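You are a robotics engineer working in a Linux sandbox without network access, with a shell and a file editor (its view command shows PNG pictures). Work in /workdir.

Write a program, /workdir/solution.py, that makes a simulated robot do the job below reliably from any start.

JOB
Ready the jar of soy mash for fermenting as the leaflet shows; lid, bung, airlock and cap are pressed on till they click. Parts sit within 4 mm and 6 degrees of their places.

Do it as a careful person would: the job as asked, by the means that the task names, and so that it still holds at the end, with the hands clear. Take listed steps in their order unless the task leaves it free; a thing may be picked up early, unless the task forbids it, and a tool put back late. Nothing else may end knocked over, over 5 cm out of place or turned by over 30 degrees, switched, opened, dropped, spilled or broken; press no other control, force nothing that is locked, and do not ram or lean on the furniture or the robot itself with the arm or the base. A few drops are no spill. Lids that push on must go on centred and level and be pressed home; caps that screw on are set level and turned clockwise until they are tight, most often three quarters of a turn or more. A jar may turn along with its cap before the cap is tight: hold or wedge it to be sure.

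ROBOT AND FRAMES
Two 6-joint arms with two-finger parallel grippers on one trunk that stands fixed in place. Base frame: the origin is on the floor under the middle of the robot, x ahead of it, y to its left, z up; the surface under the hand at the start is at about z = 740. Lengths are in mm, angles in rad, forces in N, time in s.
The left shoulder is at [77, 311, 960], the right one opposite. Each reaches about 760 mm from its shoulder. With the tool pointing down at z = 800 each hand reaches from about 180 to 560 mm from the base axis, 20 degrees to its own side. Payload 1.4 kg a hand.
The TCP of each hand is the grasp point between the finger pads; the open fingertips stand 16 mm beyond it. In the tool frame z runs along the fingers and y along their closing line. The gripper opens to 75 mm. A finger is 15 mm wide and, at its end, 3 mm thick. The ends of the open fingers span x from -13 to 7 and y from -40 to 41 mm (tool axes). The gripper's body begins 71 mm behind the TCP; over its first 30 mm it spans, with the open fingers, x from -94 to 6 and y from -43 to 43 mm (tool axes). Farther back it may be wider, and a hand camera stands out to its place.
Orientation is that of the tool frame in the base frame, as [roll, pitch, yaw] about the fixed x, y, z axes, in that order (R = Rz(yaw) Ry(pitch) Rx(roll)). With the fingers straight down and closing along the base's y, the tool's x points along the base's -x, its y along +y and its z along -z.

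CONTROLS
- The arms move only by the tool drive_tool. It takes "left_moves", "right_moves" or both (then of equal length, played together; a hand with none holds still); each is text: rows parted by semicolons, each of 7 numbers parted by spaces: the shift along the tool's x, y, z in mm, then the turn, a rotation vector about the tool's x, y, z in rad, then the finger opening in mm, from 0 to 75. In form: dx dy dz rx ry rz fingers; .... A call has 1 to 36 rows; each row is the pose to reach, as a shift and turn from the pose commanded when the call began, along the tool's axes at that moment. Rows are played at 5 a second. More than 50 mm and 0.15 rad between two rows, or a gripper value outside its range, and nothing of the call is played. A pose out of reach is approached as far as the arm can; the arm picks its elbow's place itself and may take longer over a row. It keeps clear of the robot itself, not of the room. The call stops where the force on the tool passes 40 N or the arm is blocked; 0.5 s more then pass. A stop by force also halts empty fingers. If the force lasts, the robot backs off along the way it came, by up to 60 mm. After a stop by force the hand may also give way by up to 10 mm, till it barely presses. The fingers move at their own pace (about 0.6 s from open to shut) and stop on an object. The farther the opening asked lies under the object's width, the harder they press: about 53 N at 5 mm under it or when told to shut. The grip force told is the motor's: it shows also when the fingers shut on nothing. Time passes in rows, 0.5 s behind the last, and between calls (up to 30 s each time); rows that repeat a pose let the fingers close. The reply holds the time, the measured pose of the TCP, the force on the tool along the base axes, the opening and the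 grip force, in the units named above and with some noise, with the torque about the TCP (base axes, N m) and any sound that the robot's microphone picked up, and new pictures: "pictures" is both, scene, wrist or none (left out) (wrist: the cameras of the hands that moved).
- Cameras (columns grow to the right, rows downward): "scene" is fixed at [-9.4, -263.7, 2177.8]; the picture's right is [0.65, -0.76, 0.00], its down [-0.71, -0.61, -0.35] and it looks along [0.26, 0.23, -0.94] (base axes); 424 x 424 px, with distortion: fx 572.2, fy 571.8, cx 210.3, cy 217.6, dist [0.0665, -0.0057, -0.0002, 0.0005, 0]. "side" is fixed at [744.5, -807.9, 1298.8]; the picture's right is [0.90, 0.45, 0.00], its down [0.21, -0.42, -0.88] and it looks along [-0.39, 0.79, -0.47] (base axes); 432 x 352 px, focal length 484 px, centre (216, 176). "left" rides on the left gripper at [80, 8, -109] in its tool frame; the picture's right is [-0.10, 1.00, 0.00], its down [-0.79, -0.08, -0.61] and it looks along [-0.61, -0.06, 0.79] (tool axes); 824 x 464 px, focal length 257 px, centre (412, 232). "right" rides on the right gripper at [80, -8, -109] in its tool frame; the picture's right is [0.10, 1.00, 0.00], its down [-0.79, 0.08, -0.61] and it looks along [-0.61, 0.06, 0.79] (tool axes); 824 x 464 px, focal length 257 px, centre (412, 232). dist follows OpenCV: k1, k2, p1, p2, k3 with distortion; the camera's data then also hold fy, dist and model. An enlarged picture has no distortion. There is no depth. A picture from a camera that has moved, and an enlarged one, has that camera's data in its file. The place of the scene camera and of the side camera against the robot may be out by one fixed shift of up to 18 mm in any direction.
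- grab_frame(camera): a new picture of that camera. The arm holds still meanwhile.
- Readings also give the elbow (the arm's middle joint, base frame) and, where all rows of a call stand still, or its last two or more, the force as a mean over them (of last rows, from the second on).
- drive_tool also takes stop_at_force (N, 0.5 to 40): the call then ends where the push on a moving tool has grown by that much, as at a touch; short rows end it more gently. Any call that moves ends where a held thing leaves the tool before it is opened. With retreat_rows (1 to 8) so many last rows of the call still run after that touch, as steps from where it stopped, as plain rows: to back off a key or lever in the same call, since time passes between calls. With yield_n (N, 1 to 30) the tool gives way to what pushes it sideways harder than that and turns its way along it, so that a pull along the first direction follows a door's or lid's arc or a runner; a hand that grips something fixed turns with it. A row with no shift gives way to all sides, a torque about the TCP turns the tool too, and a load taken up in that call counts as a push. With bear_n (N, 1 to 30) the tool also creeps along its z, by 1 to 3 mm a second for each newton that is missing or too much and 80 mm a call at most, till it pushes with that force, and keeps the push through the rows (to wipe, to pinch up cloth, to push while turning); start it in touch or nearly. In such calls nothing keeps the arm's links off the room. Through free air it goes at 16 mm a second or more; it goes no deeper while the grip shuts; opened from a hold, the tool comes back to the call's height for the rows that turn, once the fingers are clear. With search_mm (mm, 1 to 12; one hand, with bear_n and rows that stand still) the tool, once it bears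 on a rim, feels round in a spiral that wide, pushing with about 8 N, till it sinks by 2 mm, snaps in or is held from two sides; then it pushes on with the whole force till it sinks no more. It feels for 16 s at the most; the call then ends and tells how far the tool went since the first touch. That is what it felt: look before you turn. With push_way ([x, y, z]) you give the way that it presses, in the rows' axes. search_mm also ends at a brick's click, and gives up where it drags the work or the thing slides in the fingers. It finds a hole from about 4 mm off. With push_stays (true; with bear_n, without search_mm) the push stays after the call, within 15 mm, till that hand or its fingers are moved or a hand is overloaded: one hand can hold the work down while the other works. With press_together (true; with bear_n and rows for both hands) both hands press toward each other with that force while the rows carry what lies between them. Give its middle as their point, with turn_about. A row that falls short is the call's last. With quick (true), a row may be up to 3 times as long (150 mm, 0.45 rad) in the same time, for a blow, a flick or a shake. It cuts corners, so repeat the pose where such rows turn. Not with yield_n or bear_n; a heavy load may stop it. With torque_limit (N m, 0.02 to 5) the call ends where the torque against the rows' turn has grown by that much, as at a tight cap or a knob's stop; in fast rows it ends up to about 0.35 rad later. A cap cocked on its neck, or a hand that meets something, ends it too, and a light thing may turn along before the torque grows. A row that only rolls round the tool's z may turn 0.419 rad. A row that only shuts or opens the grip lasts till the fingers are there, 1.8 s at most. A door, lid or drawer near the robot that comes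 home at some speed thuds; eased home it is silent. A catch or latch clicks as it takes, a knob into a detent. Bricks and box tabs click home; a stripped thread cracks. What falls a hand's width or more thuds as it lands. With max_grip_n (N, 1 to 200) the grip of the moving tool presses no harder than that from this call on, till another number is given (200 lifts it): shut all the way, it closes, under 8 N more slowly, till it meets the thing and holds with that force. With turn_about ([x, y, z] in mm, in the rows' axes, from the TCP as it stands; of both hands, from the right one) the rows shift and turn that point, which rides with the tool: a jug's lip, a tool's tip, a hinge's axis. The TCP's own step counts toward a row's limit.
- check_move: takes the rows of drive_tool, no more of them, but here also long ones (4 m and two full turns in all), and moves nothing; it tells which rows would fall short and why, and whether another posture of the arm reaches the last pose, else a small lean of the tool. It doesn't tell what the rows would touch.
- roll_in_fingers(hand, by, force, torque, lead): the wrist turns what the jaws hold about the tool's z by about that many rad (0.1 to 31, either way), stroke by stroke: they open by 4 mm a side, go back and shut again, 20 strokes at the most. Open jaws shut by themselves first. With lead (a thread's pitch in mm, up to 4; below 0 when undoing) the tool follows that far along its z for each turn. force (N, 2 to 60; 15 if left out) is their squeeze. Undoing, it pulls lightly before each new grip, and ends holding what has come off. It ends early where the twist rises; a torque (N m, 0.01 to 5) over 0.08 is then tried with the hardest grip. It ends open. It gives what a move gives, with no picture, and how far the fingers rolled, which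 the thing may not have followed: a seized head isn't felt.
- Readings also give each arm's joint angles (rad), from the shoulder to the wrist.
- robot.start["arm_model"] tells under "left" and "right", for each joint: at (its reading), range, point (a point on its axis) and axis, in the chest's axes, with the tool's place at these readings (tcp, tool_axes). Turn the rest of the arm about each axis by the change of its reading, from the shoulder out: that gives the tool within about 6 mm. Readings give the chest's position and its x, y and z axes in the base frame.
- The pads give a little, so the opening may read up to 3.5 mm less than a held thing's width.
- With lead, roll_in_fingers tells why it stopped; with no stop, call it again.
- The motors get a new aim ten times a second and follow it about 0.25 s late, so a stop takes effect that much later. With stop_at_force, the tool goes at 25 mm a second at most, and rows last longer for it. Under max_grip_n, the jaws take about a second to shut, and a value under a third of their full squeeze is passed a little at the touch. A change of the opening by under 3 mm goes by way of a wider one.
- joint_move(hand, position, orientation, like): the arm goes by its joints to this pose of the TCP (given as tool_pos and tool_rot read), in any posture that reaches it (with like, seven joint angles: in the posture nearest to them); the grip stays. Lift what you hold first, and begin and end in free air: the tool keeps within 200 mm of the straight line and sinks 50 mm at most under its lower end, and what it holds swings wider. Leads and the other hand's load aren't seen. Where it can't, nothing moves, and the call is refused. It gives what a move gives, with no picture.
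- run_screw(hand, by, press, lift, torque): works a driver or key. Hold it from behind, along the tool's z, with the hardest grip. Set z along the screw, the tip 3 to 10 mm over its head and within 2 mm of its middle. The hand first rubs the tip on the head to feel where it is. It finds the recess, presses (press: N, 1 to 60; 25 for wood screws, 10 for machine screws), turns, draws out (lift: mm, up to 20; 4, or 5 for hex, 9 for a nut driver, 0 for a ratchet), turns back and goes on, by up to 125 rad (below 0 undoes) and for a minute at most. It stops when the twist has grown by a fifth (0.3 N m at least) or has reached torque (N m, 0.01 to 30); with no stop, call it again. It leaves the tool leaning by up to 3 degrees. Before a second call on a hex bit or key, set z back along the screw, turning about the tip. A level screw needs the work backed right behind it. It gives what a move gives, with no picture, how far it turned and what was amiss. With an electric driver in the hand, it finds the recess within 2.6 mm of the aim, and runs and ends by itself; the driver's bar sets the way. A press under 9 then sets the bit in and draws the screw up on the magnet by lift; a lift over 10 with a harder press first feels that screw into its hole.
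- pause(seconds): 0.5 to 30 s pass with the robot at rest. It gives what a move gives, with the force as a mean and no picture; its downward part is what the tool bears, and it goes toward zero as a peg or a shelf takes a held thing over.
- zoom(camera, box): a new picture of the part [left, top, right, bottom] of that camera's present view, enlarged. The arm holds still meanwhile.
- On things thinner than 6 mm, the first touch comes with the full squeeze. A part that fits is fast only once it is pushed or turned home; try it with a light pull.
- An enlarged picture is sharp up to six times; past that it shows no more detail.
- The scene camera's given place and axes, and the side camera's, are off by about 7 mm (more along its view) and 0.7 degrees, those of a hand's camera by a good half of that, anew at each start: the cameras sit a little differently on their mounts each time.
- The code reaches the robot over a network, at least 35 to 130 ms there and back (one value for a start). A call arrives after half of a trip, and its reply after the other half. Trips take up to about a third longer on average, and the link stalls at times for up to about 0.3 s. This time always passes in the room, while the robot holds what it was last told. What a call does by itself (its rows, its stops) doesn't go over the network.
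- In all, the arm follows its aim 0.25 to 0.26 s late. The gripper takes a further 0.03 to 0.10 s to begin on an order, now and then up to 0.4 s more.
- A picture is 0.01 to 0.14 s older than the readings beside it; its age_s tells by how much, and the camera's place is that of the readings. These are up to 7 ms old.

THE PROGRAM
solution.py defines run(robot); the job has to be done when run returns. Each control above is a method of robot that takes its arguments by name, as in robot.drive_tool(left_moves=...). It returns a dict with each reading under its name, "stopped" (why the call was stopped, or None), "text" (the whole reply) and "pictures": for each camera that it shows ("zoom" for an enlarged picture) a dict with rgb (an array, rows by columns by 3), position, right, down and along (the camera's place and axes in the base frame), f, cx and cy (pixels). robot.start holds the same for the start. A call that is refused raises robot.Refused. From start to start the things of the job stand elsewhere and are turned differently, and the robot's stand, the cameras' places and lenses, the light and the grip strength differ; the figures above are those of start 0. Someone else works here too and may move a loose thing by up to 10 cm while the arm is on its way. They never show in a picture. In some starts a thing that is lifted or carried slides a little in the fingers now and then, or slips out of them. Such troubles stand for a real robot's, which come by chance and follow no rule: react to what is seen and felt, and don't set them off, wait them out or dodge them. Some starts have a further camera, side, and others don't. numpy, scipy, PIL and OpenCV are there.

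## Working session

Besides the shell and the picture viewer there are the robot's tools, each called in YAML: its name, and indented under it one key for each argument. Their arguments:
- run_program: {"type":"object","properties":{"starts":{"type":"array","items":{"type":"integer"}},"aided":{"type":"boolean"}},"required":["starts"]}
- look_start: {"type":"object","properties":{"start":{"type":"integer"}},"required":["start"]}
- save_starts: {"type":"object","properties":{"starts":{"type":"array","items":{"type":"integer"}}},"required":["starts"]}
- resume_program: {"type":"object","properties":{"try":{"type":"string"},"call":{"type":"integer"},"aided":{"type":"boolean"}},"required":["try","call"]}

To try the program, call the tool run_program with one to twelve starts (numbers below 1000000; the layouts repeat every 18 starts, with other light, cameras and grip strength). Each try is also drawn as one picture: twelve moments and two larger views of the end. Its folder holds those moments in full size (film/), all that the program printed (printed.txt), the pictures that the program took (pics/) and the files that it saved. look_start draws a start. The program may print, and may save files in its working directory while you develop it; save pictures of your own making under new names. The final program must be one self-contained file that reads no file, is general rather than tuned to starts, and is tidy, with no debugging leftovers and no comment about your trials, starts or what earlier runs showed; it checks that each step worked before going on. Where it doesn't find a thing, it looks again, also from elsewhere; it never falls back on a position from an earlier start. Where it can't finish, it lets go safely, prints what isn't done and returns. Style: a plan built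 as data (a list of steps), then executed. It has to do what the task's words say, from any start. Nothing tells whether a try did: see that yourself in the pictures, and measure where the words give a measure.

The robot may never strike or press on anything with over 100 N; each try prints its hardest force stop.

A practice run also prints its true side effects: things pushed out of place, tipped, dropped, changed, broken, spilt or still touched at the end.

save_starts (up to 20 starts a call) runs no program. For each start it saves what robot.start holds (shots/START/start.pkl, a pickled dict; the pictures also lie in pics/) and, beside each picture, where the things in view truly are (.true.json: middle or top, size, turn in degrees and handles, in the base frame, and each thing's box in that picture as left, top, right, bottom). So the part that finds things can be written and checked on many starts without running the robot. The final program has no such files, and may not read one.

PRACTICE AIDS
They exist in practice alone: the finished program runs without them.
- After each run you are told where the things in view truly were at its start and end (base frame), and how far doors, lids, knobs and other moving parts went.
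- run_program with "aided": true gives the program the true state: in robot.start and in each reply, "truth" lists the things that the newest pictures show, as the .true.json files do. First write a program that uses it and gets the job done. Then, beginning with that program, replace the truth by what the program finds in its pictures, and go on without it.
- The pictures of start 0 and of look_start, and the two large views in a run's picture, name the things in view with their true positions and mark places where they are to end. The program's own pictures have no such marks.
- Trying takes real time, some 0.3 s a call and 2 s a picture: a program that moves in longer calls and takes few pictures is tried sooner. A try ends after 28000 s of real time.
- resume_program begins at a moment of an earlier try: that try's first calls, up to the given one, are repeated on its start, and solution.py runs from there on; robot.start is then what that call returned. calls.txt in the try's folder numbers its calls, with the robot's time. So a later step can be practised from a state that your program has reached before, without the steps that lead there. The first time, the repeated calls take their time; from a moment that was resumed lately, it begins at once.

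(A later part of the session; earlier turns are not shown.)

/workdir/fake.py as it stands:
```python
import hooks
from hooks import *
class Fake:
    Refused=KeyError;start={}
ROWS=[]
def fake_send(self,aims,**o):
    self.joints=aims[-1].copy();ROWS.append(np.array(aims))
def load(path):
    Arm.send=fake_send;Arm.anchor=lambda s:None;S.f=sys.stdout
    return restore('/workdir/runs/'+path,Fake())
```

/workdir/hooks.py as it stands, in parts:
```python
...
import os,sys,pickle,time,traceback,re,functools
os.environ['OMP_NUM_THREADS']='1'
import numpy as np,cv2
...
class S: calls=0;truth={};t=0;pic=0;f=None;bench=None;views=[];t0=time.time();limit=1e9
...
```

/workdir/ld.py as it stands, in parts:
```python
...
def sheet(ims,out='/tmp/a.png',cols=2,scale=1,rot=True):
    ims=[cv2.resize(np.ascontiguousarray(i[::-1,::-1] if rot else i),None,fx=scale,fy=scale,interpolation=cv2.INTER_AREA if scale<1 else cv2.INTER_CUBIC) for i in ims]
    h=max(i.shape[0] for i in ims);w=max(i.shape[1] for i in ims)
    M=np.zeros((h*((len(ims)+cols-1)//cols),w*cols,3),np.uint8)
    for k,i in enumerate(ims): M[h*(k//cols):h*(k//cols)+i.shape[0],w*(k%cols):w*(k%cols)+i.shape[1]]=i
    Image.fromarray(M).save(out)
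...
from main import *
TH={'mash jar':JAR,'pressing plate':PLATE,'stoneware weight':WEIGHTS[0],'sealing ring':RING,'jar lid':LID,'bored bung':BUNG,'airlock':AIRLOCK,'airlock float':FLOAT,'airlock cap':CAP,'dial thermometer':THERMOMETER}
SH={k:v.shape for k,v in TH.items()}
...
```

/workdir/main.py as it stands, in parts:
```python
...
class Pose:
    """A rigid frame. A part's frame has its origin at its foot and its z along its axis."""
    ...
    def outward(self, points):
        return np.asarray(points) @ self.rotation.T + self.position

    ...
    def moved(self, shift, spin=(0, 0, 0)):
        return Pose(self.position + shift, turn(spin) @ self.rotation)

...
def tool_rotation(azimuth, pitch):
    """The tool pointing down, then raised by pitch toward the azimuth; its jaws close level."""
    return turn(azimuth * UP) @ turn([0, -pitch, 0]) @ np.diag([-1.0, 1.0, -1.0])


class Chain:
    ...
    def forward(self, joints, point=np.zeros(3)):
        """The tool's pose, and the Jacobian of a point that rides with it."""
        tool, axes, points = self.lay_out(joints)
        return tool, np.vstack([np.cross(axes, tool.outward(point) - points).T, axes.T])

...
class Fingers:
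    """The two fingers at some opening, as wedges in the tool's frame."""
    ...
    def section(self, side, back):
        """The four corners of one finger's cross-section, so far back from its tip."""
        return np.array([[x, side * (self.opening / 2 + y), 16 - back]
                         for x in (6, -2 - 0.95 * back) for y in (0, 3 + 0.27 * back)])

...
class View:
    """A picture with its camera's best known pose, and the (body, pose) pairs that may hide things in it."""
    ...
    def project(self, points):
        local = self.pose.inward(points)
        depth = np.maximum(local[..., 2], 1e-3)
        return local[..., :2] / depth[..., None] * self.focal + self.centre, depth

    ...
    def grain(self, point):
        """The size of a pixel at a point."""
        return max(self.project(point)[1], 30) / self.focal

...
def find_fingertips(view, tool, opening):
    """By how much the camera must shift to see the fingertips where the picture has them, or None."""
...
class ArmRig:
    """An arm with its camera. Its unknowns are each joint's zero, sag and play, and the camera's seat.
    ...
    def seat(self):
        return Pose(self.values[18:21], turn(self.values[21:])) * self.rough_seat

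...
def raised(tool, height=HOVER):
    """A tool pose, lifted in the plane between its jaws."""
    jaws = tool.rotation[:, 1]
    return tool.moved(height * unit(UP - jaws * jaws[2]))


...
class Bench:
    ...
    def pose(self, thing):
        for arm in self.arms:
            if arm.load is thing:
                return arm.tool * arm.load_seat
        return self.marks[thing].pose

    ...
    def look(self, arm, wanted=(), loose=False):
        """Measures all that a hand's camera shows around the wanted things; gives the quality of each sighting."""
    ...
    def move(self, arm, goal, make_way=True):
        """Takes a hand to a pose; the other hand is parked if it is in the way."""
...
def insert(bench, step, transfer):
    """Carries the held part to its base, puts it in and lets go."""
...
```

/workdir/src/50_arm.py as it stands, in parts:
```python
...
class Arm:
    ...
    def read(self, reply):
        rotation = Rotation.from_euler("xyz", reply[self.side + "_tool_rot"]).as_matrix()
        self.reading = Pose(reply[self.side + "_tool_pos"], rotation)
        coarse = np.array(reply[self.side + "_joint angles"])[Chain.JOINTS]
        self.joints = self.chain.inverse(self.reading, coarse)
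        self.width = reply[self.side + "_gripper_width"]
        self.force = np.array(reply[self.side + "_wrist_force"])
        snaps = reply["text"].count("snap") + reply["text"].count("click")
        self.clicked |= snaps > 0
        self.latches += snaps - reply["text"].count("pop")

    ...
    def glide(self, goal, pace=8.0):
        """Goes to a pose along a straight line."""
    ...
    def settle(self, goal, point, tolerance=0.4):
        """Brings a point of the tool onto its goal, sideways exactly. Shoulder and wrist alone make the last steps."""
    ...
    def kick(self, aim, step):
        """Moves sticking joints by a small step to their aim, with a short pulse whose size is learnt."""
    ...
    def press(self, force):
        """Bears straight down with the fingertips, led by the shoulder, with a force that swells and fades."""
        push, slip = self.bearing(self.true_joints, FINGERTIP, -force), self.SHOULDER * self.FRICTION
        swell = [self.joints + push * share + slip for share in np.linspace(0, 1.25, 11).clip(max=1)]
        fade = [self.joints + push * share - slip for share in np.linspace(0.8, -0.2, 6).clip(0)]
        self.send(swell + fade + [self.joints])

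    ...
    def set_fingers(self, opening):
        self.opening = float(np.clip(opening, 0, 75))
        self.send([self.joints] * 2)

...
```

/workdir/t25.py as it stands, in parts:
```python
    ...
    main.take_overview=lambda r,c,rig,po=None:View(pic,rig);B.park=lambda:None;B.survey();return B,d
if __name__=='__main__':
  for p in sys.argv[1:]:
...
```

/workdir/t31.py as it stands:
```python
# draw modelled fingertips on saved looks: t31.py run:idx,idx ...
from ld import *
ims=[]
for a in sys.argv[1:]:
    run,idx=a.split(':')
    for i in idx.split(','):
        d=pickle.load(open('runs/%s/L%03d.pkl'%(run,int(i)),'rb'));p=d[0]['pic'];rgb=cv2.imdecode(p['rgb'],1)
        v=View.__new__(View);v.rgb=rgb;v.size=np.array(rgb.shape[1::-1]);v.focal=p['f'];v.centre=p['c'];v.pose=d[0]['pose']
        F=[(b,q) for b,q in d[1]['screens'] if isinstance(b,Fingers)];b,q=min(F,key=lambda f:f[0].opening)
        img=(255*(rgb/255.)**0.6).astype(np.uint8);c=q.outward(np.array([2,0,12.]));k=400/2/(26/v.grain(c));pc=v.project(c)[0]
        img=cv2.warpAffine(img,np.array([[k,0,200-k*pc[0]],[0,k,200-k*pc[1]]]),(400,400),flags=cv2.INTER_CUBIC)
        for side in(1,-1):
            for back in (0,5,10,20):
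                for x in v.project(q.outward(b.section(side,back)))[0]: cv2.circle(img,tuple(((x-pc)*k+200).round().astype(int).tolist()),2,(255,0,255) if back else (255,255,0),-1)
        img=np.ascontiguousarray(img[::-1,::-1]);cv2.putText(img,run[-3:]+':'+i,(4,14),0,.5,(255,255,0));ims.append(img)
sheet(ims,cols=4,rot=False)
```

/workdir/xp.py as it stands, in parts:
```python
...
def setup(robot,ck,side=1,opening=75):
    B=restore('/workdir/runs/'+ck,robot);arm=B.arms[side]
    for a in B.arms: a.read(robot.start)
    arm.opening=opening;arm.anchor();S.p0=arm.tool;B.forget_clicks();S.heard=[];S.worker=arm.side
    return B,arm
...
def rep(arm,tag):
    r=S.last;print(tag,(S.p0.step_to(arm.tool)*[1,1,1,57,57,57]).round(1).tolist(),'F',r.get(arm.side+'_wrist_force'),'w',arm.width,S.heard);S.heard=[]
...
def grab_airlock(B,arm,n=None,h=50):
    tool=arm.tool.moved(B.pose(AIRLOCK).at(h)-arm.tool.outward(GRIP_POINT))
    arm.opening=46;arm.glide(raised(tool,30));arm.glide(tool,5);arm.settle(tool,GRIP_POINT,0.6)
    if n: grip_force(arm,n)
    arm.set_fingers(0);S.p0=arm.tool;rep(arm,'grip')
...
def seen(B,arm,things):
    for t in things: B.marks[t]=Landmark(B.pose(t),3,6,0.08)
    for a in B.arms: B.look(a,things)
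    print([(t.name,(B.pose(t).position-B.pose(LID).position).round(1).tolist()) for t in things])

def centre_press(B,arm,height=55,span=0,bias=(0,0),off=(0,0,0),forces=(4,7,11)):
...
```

View /tmp/a.png

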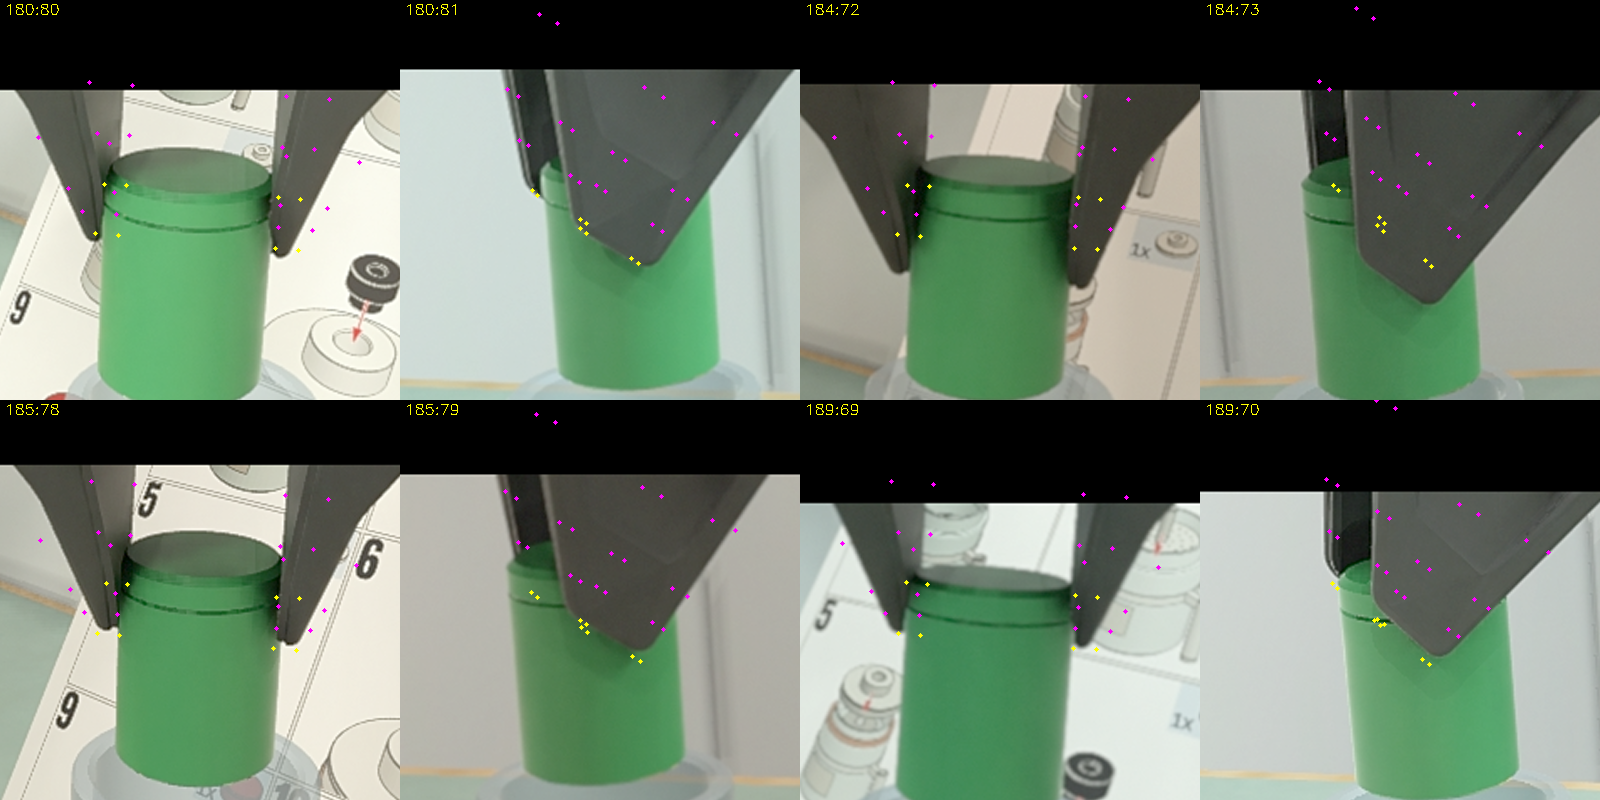

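```bash
cd /workdir; cat > t32.py <<'EOF'
from fake import *
np.set_printoptions(precision=2,suppress=True)
for run in sys.argv[1:]:
    for ck in 0,7:
        B=load(run+'/ck%d.pkl'%ck)
        for a in B.arms:
            r0=ArmRig(B.robot.start,a.side)
            print(run[-3:],ck,a.side[0],'shift',a.rig.rough_seat.position-r0.rough_seat.position,'vals',a.rig.values[18:21],a.rig.values[21:]/DEGREE,'seat',a.rig.seat.position)
EOF
python3 t32.py 047_start180 047_start184 047_start185 047_start189 047_start187 047_start191; ls runs/047_start184/pics | head -8
```

```text
180 0 l shift [ 2.1   0.64 -1.87] vals [-0.04  0.11 -0.11] [ 0.23  0.14 -0.02] seat [  82.02    9.47 -110.37]
180 0 r shift [-0.41  2.97  3.61] vals [-0.17  0.05  0.04] [-0.13  0.21  0.02] seat [  79.93   -6.34 -104.77]
180 7 l shift [ 2.1   0.64 -1.87] vals [-0.27  0.06 -0.19] [ 0.12  0.06 -0.01] seat [  81.93    9.23 -110.36]
180 7 r shift [-0.41  2.97  3.61] vals [-0.46 -0.04  0.26] [-0.24 -0.25  0.04] seat [  80.48   -6.6  -103.88]
184 0 l shift [ 2.7  -0.83  2.92] vals [ 0.01  0.1  -0.02] [ 0.27  0.1  -0.02] seat [  82.08    7.7  -105.35]
184 0 r shift [-0.06 -4.61  8.57] vals [-0.28  0.13 -0.35] [ 0.04  0.29 -0.04] seat [  80.01  -11.13 -100.44]
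184 7 l shift [ 2.7  -0.83  2.92] vals [-0.3  -0.36  0.46] [ 0.29 -0.1   0.11] seat [  82.12    7.47 -104.58]
184 7 r shift [-0.06 -4.61  8.57] vals [-0.51 -0.05 -1.25] [-0.51 -0.12  0.01] seat [  80.49  -12.2  -100.66]
185 0 l shift [-3.92  2.91  0.64] vals [-0.11  0.17 -0.06] [ 0.21  0.19 -0.04] seat [  76.41   11.29 -108.17]
185 0 r shift [ 1.69  2.49 -0.43] vals [-0.09  0.02 -0.15] [-0.05 -0.12 -0.04] seat [  81.2    -6.49 -108.7 ]
185 7 l shift [-3.92  2.91  0.64] vals [-0.49  0.22 -0.19] [-0.05  0.06 -0.05] seat [  76.27   10.83 -108.18]
185 7 r shift [ 1.69  2.49 -0.43] vals [-0.49  0.09 -0.66] [-0.21 -0.33 -0.06] seat [  81.19   -6.77 -108.89]
189 0 l shift [-1.73  4.84  0.9 ] vals [-0.07  0.12 -0.05] [ 0.2   0.02 -0.06] seat [  78.85   13.17 -107.65]
189 0 r shift [-2.42  4.96 -0.9 ] vals [-0.21  0.03 -0.05] [-0.13  0.07  0.05] seat [  76.61   -4.19 -109.4 ]
189 7 l shift [-1.73  4.84  0.9 ] vals [-0.26 -0.09 -0.14] [ 0.31 -0.08 -0.  ] seat [  78.83   13.24 -107.59]
189 7 r shift [-2.42  4.96 -0.9 ] vals [-0.6   0.2  -0.38] [-0.49 -0.41  0.01] seat [  77.14   -4.78 -109.06]
187 0 l shift [ 0.82 -1.57 -4.46] vals [-0.03 -0.01 -0.15] [ 0.13 -0.02 -0.09] seat [  80.58    6.75 -113.34]
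187 0 r shift [ 3.94 -4.85  3.33] vals [-0.1  -0.07 -0.07] [-0.13  0.11 -0.03] seat [  84.98  -13.62 -105.16]
187 7 l shift [ 0.82 -1.57 -4.46] vals [ 0.05  0.01 -0.41] [ 0.02 -0.17 -0.09] seat [  80.95    6.56 -113.4 ]
187 7 r shift [ 3.94 -4.85  3.33] vals [-0.47 -0.22 -0.27] [-0.07  0.04  0.01] seat [  84.75  -13.61 -105.26]
191 0 l shift [-0.74  1.02  1.89] vals [-0.04 -0.07 -0.1 ] [0.05 0.02 0.05] seat [  79.84    8.67 -106.95]
191 0 r shift [4.88 2.05 5.14] vals [-0.22  0.01 -0.37] [0.11 0.36 0.07] seat [  83.07   -5.74 -103.88]
191 7 l shift [-0.74  1.02  1.89] vals [-0.03 -0.13 -0.08] [0.   0.09 0.07] seat [  79.72    8.55 -107.03]
191 7 r shift [4.88 2.05 5.14] vals [-0.75  0.18 -1.47] [0.2  0.28 0.02] seat [  82.68   -5.48 -104.87]
000_left.json
000_left.png
000_right.json
000_right.png
000_scene.json
000_scene.png
000_side.json
000_side.png
```

```bash
cd /workdir; ls runs/047_start184/pics | grep zoom | head -12 | tr '\n' ' '; head -3 runs/047_start184/trace.txt | cut -c1-100; sed -n 8,24p runs/047_start184/calls.txt | cut -c1-100
```

```text
007_zoom.json 007_zoom.png 008_zoom.json 008_zoom.png 009_zoom.json 009_zoom.png 010_zoom.json 010_zoom.png 011_zoom.json 011_zoom.png 012_zoom.json 012_zoom.png [17 10] jar_in_place False
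[17 10] survey S001 missing []
[20 40] look L002 l jar q0.90; lid q0.86; ng ring q0.96; g plate q0.91;  weight q0.85;  weight q0.89
8 10.7 s zoom
9 10.8 s zoom
10 10.9 s zoom
11 11.0 s zoom
12 11.1 s zoom
13 11.3 s zoom
14 11.4 s zoom
15 11.5 s zoom
16 11.6 s zoom
17 11.7 s zoom
18 36.1 s zoom
19 39.6 s drive_tool
20 39.7 s zoom
21 45.9 s drive_tool
22 45.9 s zoom
23 50.8 s drive_tool
24 50.9 s zoom
```

```bash
cd /workdir; sed -n 24,34p runs/047_start184/calls.txt | cut -c1-100;  ls runs/047_start184/pics | grep png | sed -n 20,30p | tr '\n' ' '; cat runs/047_start184/pics/023_zoom.json | tr -d '\n ' | cut -c1-600
```

```text
24 50.9 s zoom
25 57.5 s drive_tool
26 57.6 s zoom
27 61.0 s drive_tool
28 61.1 s zoom
29 68.3 s drive_tool
30 68.4 s zoom
31 73.5 s drive_tool
32 73.5 s zoom
33 80.3 s drive_tool
34 87.5 s drive_tool
025_zoom.png 027_zoom.png 030_zoom.png 032_zoom.png 035_zoom.png 038_zoom.png 043_zoom.png 056_zoom.png 057_zoom.png 066_zoom.png 067_zoom.png cat: runs/047_start184/pics/023_zoom.json: No such file or directory
```

```bash
cd /workdir; ls runs/047_start184/pics | grep png | sed -n 5,22p | tr '\n' ' '; sed -n 1,8p runs/047_start184/calls.txt; cat runs/047_start184/pics/025_zoom.json | tr -d '\n ' | cut -c1-700; echo; cat runs/047_start184/pics/000_right.json | tr -d '\n ' | cut -c1-700
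```

```text
006_scene.png 007_zoom.png 008_zoom.png 009_zoom.png 010_zoom.png 011_zoom.png 012_zoom.png 013_zoom.png 014_zoom.png 015_zoom.png 016_zoom.png 017_zoom.png 018_zoom.png 019_zoom.png 022_zoom.png 025_zoom.png 027_zoom.png 030_zoom.png 1 0.9 s joint_move
2 7.5 s drive_tool
3 8.3 s joint_move
4 10.4 s drive_tool
5 10.5 s grab_frame
6 10.6 s zoom
7 10.6 s zoom
8 10.7 s zoom
{"position":[227.4,234.4,994.0],"right":[-0.1789,0.9827,0.0491],"down":[0.3181,0.0106,0.948],"along":[0.9311,0.1853,-0.3144],"f":257.1,"cx":412.0,"cy":232.0,"age_s":0.045}

{"position":[155.4,-496.2,1098.2],"right":[-0.0953,0.9954,-0.0105],"down":[0.7841,0.0815,0.6152],"along":[0.6133,0.0505,-0.7883],"f":257.1,"cx":412.0,"cy":232.0,"age_s":0.031}
```

```bash
cd /workdir; cat > t33.py <<'EOF'
# fingertip calibration pictures of runs: t33.py run ...
from fake import *
from ld import sheet
import json,glob
from PIL import Image
def tips(run):
    B=load(run+'/ck0.pkl');start=B.robot.start;out=[]
    js=[(f,json.load(open(f))) for f in sorted(glob.glob('runs/%s/pics/*_zoom.json'%run))[:24]]
    for a in B.arms:
        f,j=[(f,j) for f,j in js if j['position'][2]<1300 and j['f']>300 and j['position'][1]*a.outward>400][0]
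        j['rgb']=np.array(Image.open(f[:-4]+'png').convert('RGB'));r0=ArmRig(start,a.side)
        v=View.__new__(View);v.rgb=j['rgb'];v.size=np.array(v.rgb.shape[1::-1]);v.focal=j['f'];v.centre=np.array([j['cx'],j['cy']])-.5;v.pose=r0.rough_seat;v.screens=[]
        out.append((run[-3:]+a.side[0],v,a.rig.seat,start[a.side+'_gripper_width']))
    return out
if __name__=='__main__':
    ims=[]
    for run in sys.argv[1:]:
        for name,v,seat,w in tips(run):
            sh=find_fingertips(v,Pose(),w);print(name,w,sh)
            if sh is not None: v.pose=v.pose.moved(sh)
            for side in 1,-1:
                img=(255*(v.rgb/255.)**0.6).astype(np.uint8);c=np.array([2,side*38,12.]);k=130/(17/v.grain(c));pc=v.project(c)[0]
                img=cv2.warpAffine(img,np.array([[k,0,130-k*pc[0]],[0,k,130-k*pc[1]]]),(260,260),flags=cv2.INTER_CUBIC)
                for back in (0,5,10,20):
                    for x in v.project(Fingers(w).section(side,back))[0]: cv2.circle(img,tuple(((x-pc)*k+130).round().astype(int).tolist()),2,(255,0,255) if back else (255,255,0),-1)
                img=np.ascontiguousarray(img[::-1,::-1]);cv2.putText(img,name,(4,14),0,.5,(255,255,0));ims.append(img)
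    sheet(ims,cols=6,rot=False)
EOF
python3 t33.py 047_start184 047_start191 047_start180
```

```text
Traceback (most recent call last):
  File "/workdir/t33.py", line 19, in <module>
    sh=find_fingertips(v,Pose(),w);print(name,w,sh)
                         ~~~~^^
TypeError: Pose.__init__() missing 1 required positional argument: 'position'
```

View /tmp/a.png

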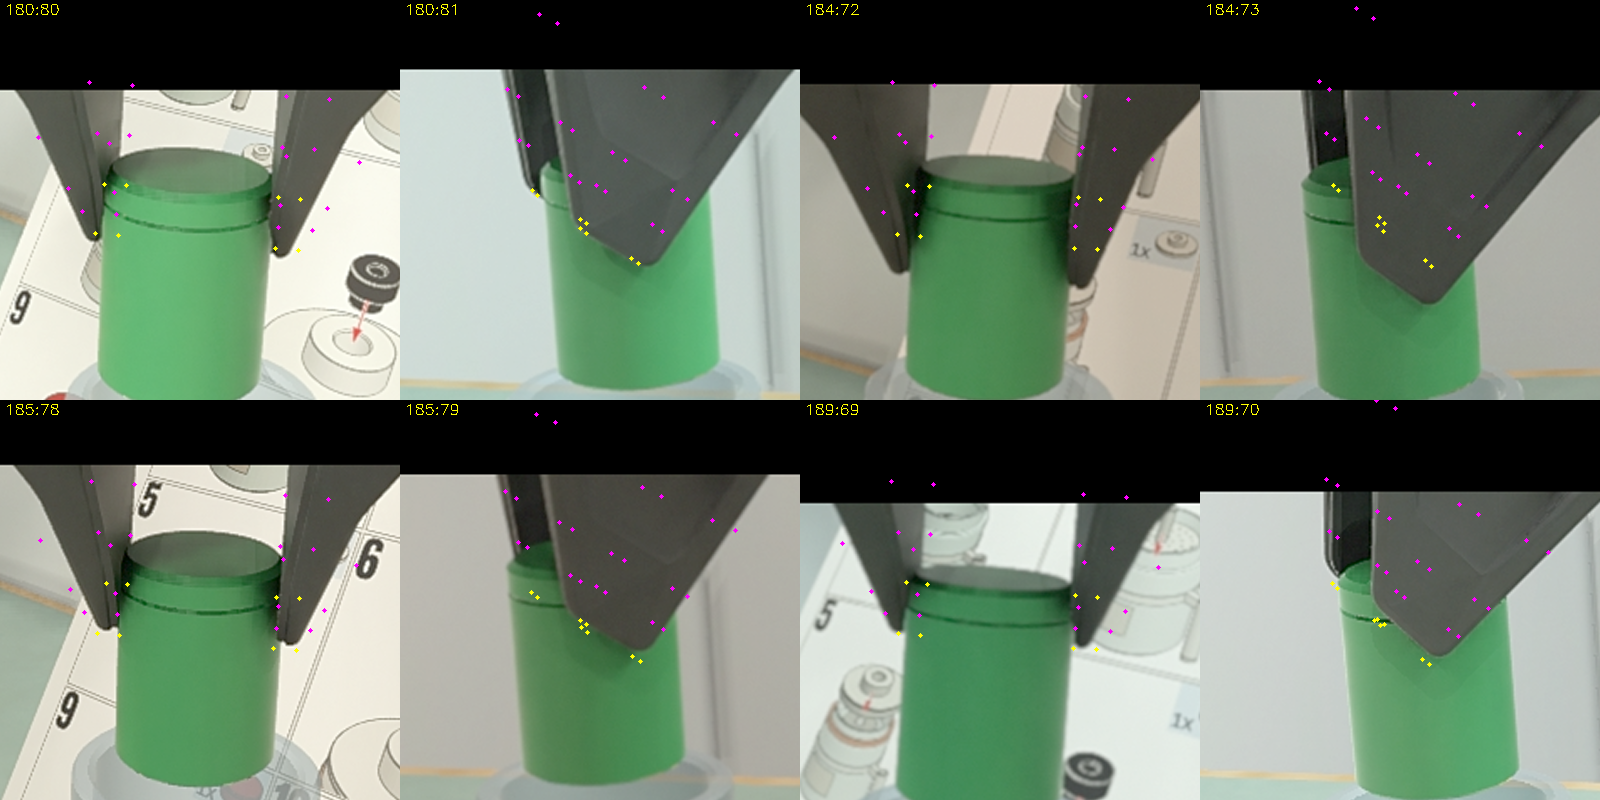

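```bash
cd /workdir; sed -i 's/Pose(),w/Pose(np.zeros(3)),w/' t33.py; python3 t33.py 047_start184 047_start191 047_start180
```

```text
184l 75.1 [ 2.7 -0.8  2.9]
184r 75.2 [-0.1 -4.6  8.6]
191l 75.1 [-0.7  1.   1.9]
191r 75.1 [4.9 2.1 5.1]
180l 75.0 [ 2.1  0.6 -1.9]
180r 75.0 [-0.4  3.   3.6]
```

View /tmp/a.png

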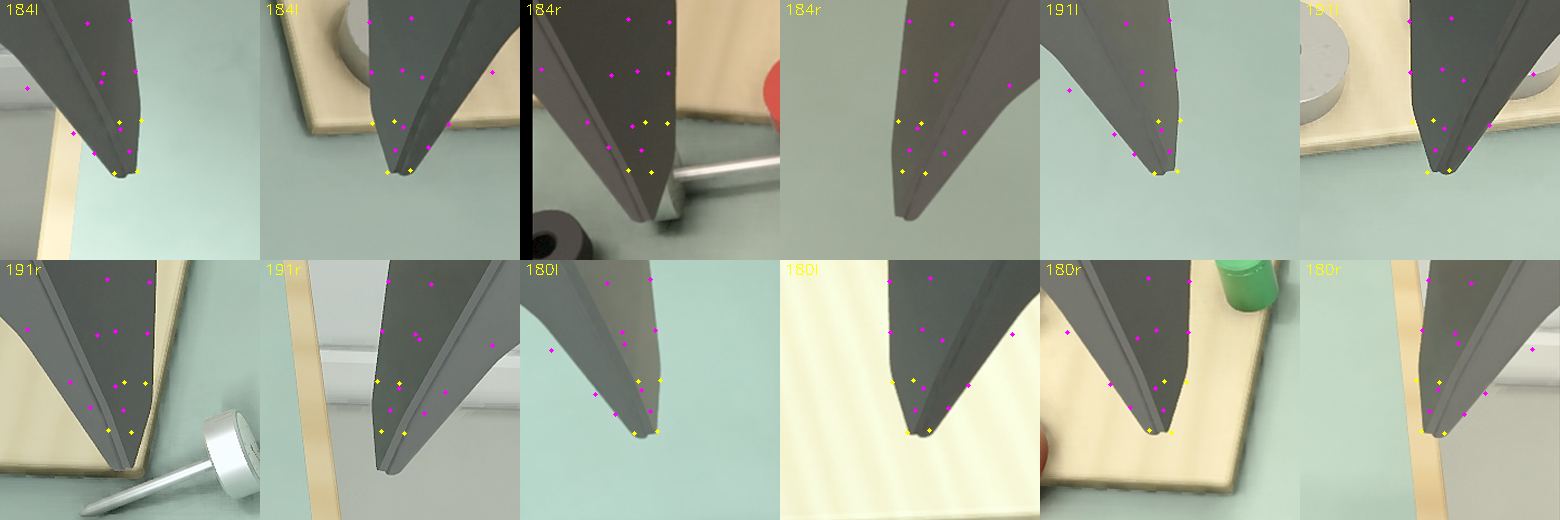

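```bash
cd /workdir
grep -A1 -E "look L0(6[5-9]|7[0-9]) r airlock" runs/047_start189/trace.txt | grep "airlock vsTruth" | head -3; grep -h "airlock vsTruth" runs/045_start186/trace.txt | tail -12 | cut -c1-80
cat > solution.py <<'EOF'
import sys,os
os.environ['OMP_NUM_THREADS']='1'
sys.path.insert(0,'/workdir')
from xp import *
def truth(tag):
    print(tag,[(t['name'][-7:],t['centre'],t['tilt']) for t in S.truth if t['name'] in('bored bung','airlock','jar lid')])
def run(robot):
    B,arm=setup(robot,'047_start189/ck7.pkl')
    B.look(arm,[AIRLOCK,BUNG]);truth('popped')
    centre_press(B,arm,forces=(6,10,15,20))
    B.look(arm,[AIRLOCK,BUNG]);truth('pressed')
    grab_airlock(B,arm);low=arm.tool
    arm.glide(low.moved(22*UP),4);rep(arm,'lifted');B.look(arm,[LID]);truth('lifted')
    arm.settle(low.moved(14*UP),GRIP_POINT,0.4);arm.dip(7);arm.dip(4);rep(arm,'back');B.look(arm,[LID]);truth('back')
    arm.set_fingers(50);arm.glide(raised(arm.tool,40),6);arm.set_fingers(75);B.look(arm,[AIRLOCK,BUNG]);truth('released')
    centre_press(B,arm,forces=(6,10,15,20,24))
    B.look(arm,[AIRLOCK,BUNG]);truth('pressed')
EOF
```

```text
[290 615]        airlock vsTruth [-0.4 -4.3 -1.5] tilt 0.3/0.0
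[319 680]        airlock vsTruth [ 0.7 -4.7 -0.7] tilt 0.1/0.0
[326 692]        airlock vsTruth [ 0.7 -5.3 -1. ] tilt 0.1/0.0
[341 809]        airlock vsTruth [ 5.4 13.8  0.3] tilt 0.4/0.0
[354 826]        airlock vsTruth [ 5.9 14.2  0.9] tilt 0.8/1.0
[361 839]        airlock vsTruth [ 4.8 13.4  2. ] tilt 3.4/0.0
[390 960]        airlock vsTruth [ 5.9 14.4  0.6] tilt 0.1/0.0
[397 974]        airlock vsTruth [ 5.8 14.2  0.7] tilt 0.1/0.0
[400 980]        airlock vsTruth [ 5.7 14.4  0.5] tilt 0.0/0.0
[407 991]        airlock vsTruth [ 5.8 14.7  0.4] tilt 0.0/0.0
[414 1004]        airlock vsTruth [ 5.6 14.7  0.3] tilt 0.1/0.0
[429 1087]        airlock vsTruth [ 5.7 14.7  0.3] tilt 0.0/0.0
[443 1110]        airlock vsTruth [ 5.8 14.7  0.2] tilt 0.0/0.0
[446 1118]        airlock vsTruth [ 5.5 14.5  0.2] tilt 0.2/0.0
[452 1131]        airlock vsTruth [ 5.5 14.5  0.1] tilt 0.1/0.0
```

resume_program:
  try: "047_start189"
  call: 305
  aided: true

```text
start 189: the program ran to its end; ended at 725 s after 51 calls; force stops 0; side effects: none; picture: runs/048_start189/film.png
truly, at the start (base frame, mm): mash jar middle [560.0, 33.0, 800.0], turned -99.0 degrees; pressing plate middle [609.0, 441.0, 769.0], turned 25.0 degrees; stoneware weight middle [465.0, 364.0, 758.0], turned -89.0 degrees; stoneware weight middle [467.0, 274.0, 758.0], turned -89.0 degrees; sealing ring middle [564.0, 196.0, 754.0], turned -89.0 degrees; airlock float middle [660.0, -331.0, 754.0], turned -11.0 degrees; dial thermometer middle [347.0, -229.0, 750.0], turned 54.0 degrees; jar lid middle [572.0, -156.0, 765.0], turned 81.0 degrees; bored bung middle [488.0, -250.0, 761.0], turned 140.0 degrees; airlock middle [373.0, -117.0, 773.0], turned -27.0 degrees; airlock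 cap middle [490.0, -330.0, 757.0], turned 129.0 degrees; weight board middle [527.0, 271.0, 745.0], turned -89.0 degrees; airlock board middle [533.0, -210.0, 765.0], turned -90.0 degrees
truly, at the end (base frame, mm): mash jar middle [560.0, 33.0, 800.0], turned -99.0 degrees; pressing plate middle [562.0, 50.0, 829.0], turned -35.0 degrees; stoneware weight middle [562.0, 50.0, 819.0], turned -133.0 degrees; stoneware weight middle [562.0, 51.0, 835.0], turned -117.0 degrees; sealing ring middle [562.0, 49.0, 844.0], turned -110.0 degrees; airlock float middle [660.0, -331.0, 754.0], turned -11.0 degrees; dial thermometer middle [347.0, -229.0, 750.0], turned 54.0 degrees; jar lid middle [563.0, 50.0, 865.0], turned 107.0 degrees; bored bung middle [562.0, 50.0, 881.0], turned 166.0 degrees; airlock middle [562.0, 50.0, 905.0], turned -18.0 degrees; airlock cap middle [490.0, -330.0, 757.0], turned 129.0 degrees; weight board middle [527.0, 271.0, 745.0], turned -89.0 degrees; jar leaflet middle [793.0, 114.0, 873.0], turned -87.0 degrees; airlock board middle [533.0, -210.0, 765.0], turned -90.0 degrees
popped [('jar lid', [563.0, 50.0, 865.0], 0), ('ed bung', [563.0, 50.0, 881.0], 0), ('airlock', [562.0, 50.0, 907.0], 0)]
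over [-0.4, 0.3, -1.0, 0.0, 0.3, 0.2] F [-0.8, -1.6, -0.2] w 0.1 []
dip [0.4, -1.0, -4.0, -0.1, 0.4, 0.0] F [0.7, 1.1, 2.0] w 0.1 []
press6 [0.9, -0.6, -4.9, -0.1, 0.3, -0.1] F [-0.9, -0.3, -0.2] w 0.1 ['snap']
up [0.9, -0.9, 30.4, -0.2, 0.5, 0.0] F [-3.0, -1.3, -1.2] w 74.8 []
pressed [('jar lid', [563.0, 50.0, 865.0], 0), ('ed bung', [563.0, 50.0, 881.0], 0), ('airlock', [563.0, 50.0, 905.0], 0)]
grip [0.0, 0.0, 0.0, 0.0, 0.0, 0.0] F [-1.0, -1.9, -0.6] w 32.4 ['pop']
lifted [-0.6, -0.7, 23.1, -0.1, 0.1, -0.0] F [0.0, 0.4, -0.1] w 32.4 []
lifted [('jar lid', [563.0, 50.0, 865.0], 0), ('ed bung', [562.0, 49.0, 905.0], 0), ('airlock', [562.0, 50.0, 929.0], 0)]
back [0.1, 1.1, 5.6, -0.8, 1.1, -0.0] F [-1.1, -2.5, -1.1] w 32.4 []
back [('jar lid', [563.0, 50.0, 865.0], 0), ('ed bung', [562.0, 50.0, 887.0], 1), ('airlock', [563.0, 50.0, 911.0], 1)]
released [('jar lid', [563.0, 50.0, 865.0], 0), ('ed bung', [562.0, 50.0, 883.0], 0), ('airlock', [562.0, 50.0, 907.0], 0)]
over [0.0, 0.1, 0.8, 0.0, -0.1, 0.1] F [-1.0, -0.3, -0.2] w 0.1 []
dip [-0.3, -0.8, -4.3, -0.2, 0.2, 0.1] F [-2.1, -1.9, 0.6] w 0.1 []
press6 [-0.3, -0.8, -4.7, -0.3, 0.4, 0.1] F [0.3, -0.2, 0.7] w 0.1 []
press10 [0.4, -0.7, -5.3, -0.2, 0.1, -0.0] F [-3.9, -3.3, -1.4] w 0.1 []
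press15 [2.7, -0.8, -5.3, 0.2, -0.5, -0.1] F [2.5, 1.8, 1.2] w 0.1 []
press20 [4.2, -0.4, -5.4, 0.4, -0.8, -0.2] F [-2.6, -1.4, -1.1] w 0.1 []
press24 [5.5, 0.3, -6.7, 0.5, -1.3, -0.4] F [-0.5, -0.7, -0.4] w 0.1 []
up [5.5, -0.2, 30.0, 0.6, -1.4, -0.4] F [-1.4, -0.7, -0.4] w 75.0 []
pressed [('jar lid', [563.0, 50.0, 865.0], 0), ('ed bung', [562.0, 50.0, 881.0], 0), ('airlock', [562.0, 50.0, 905.0], 0)]
```

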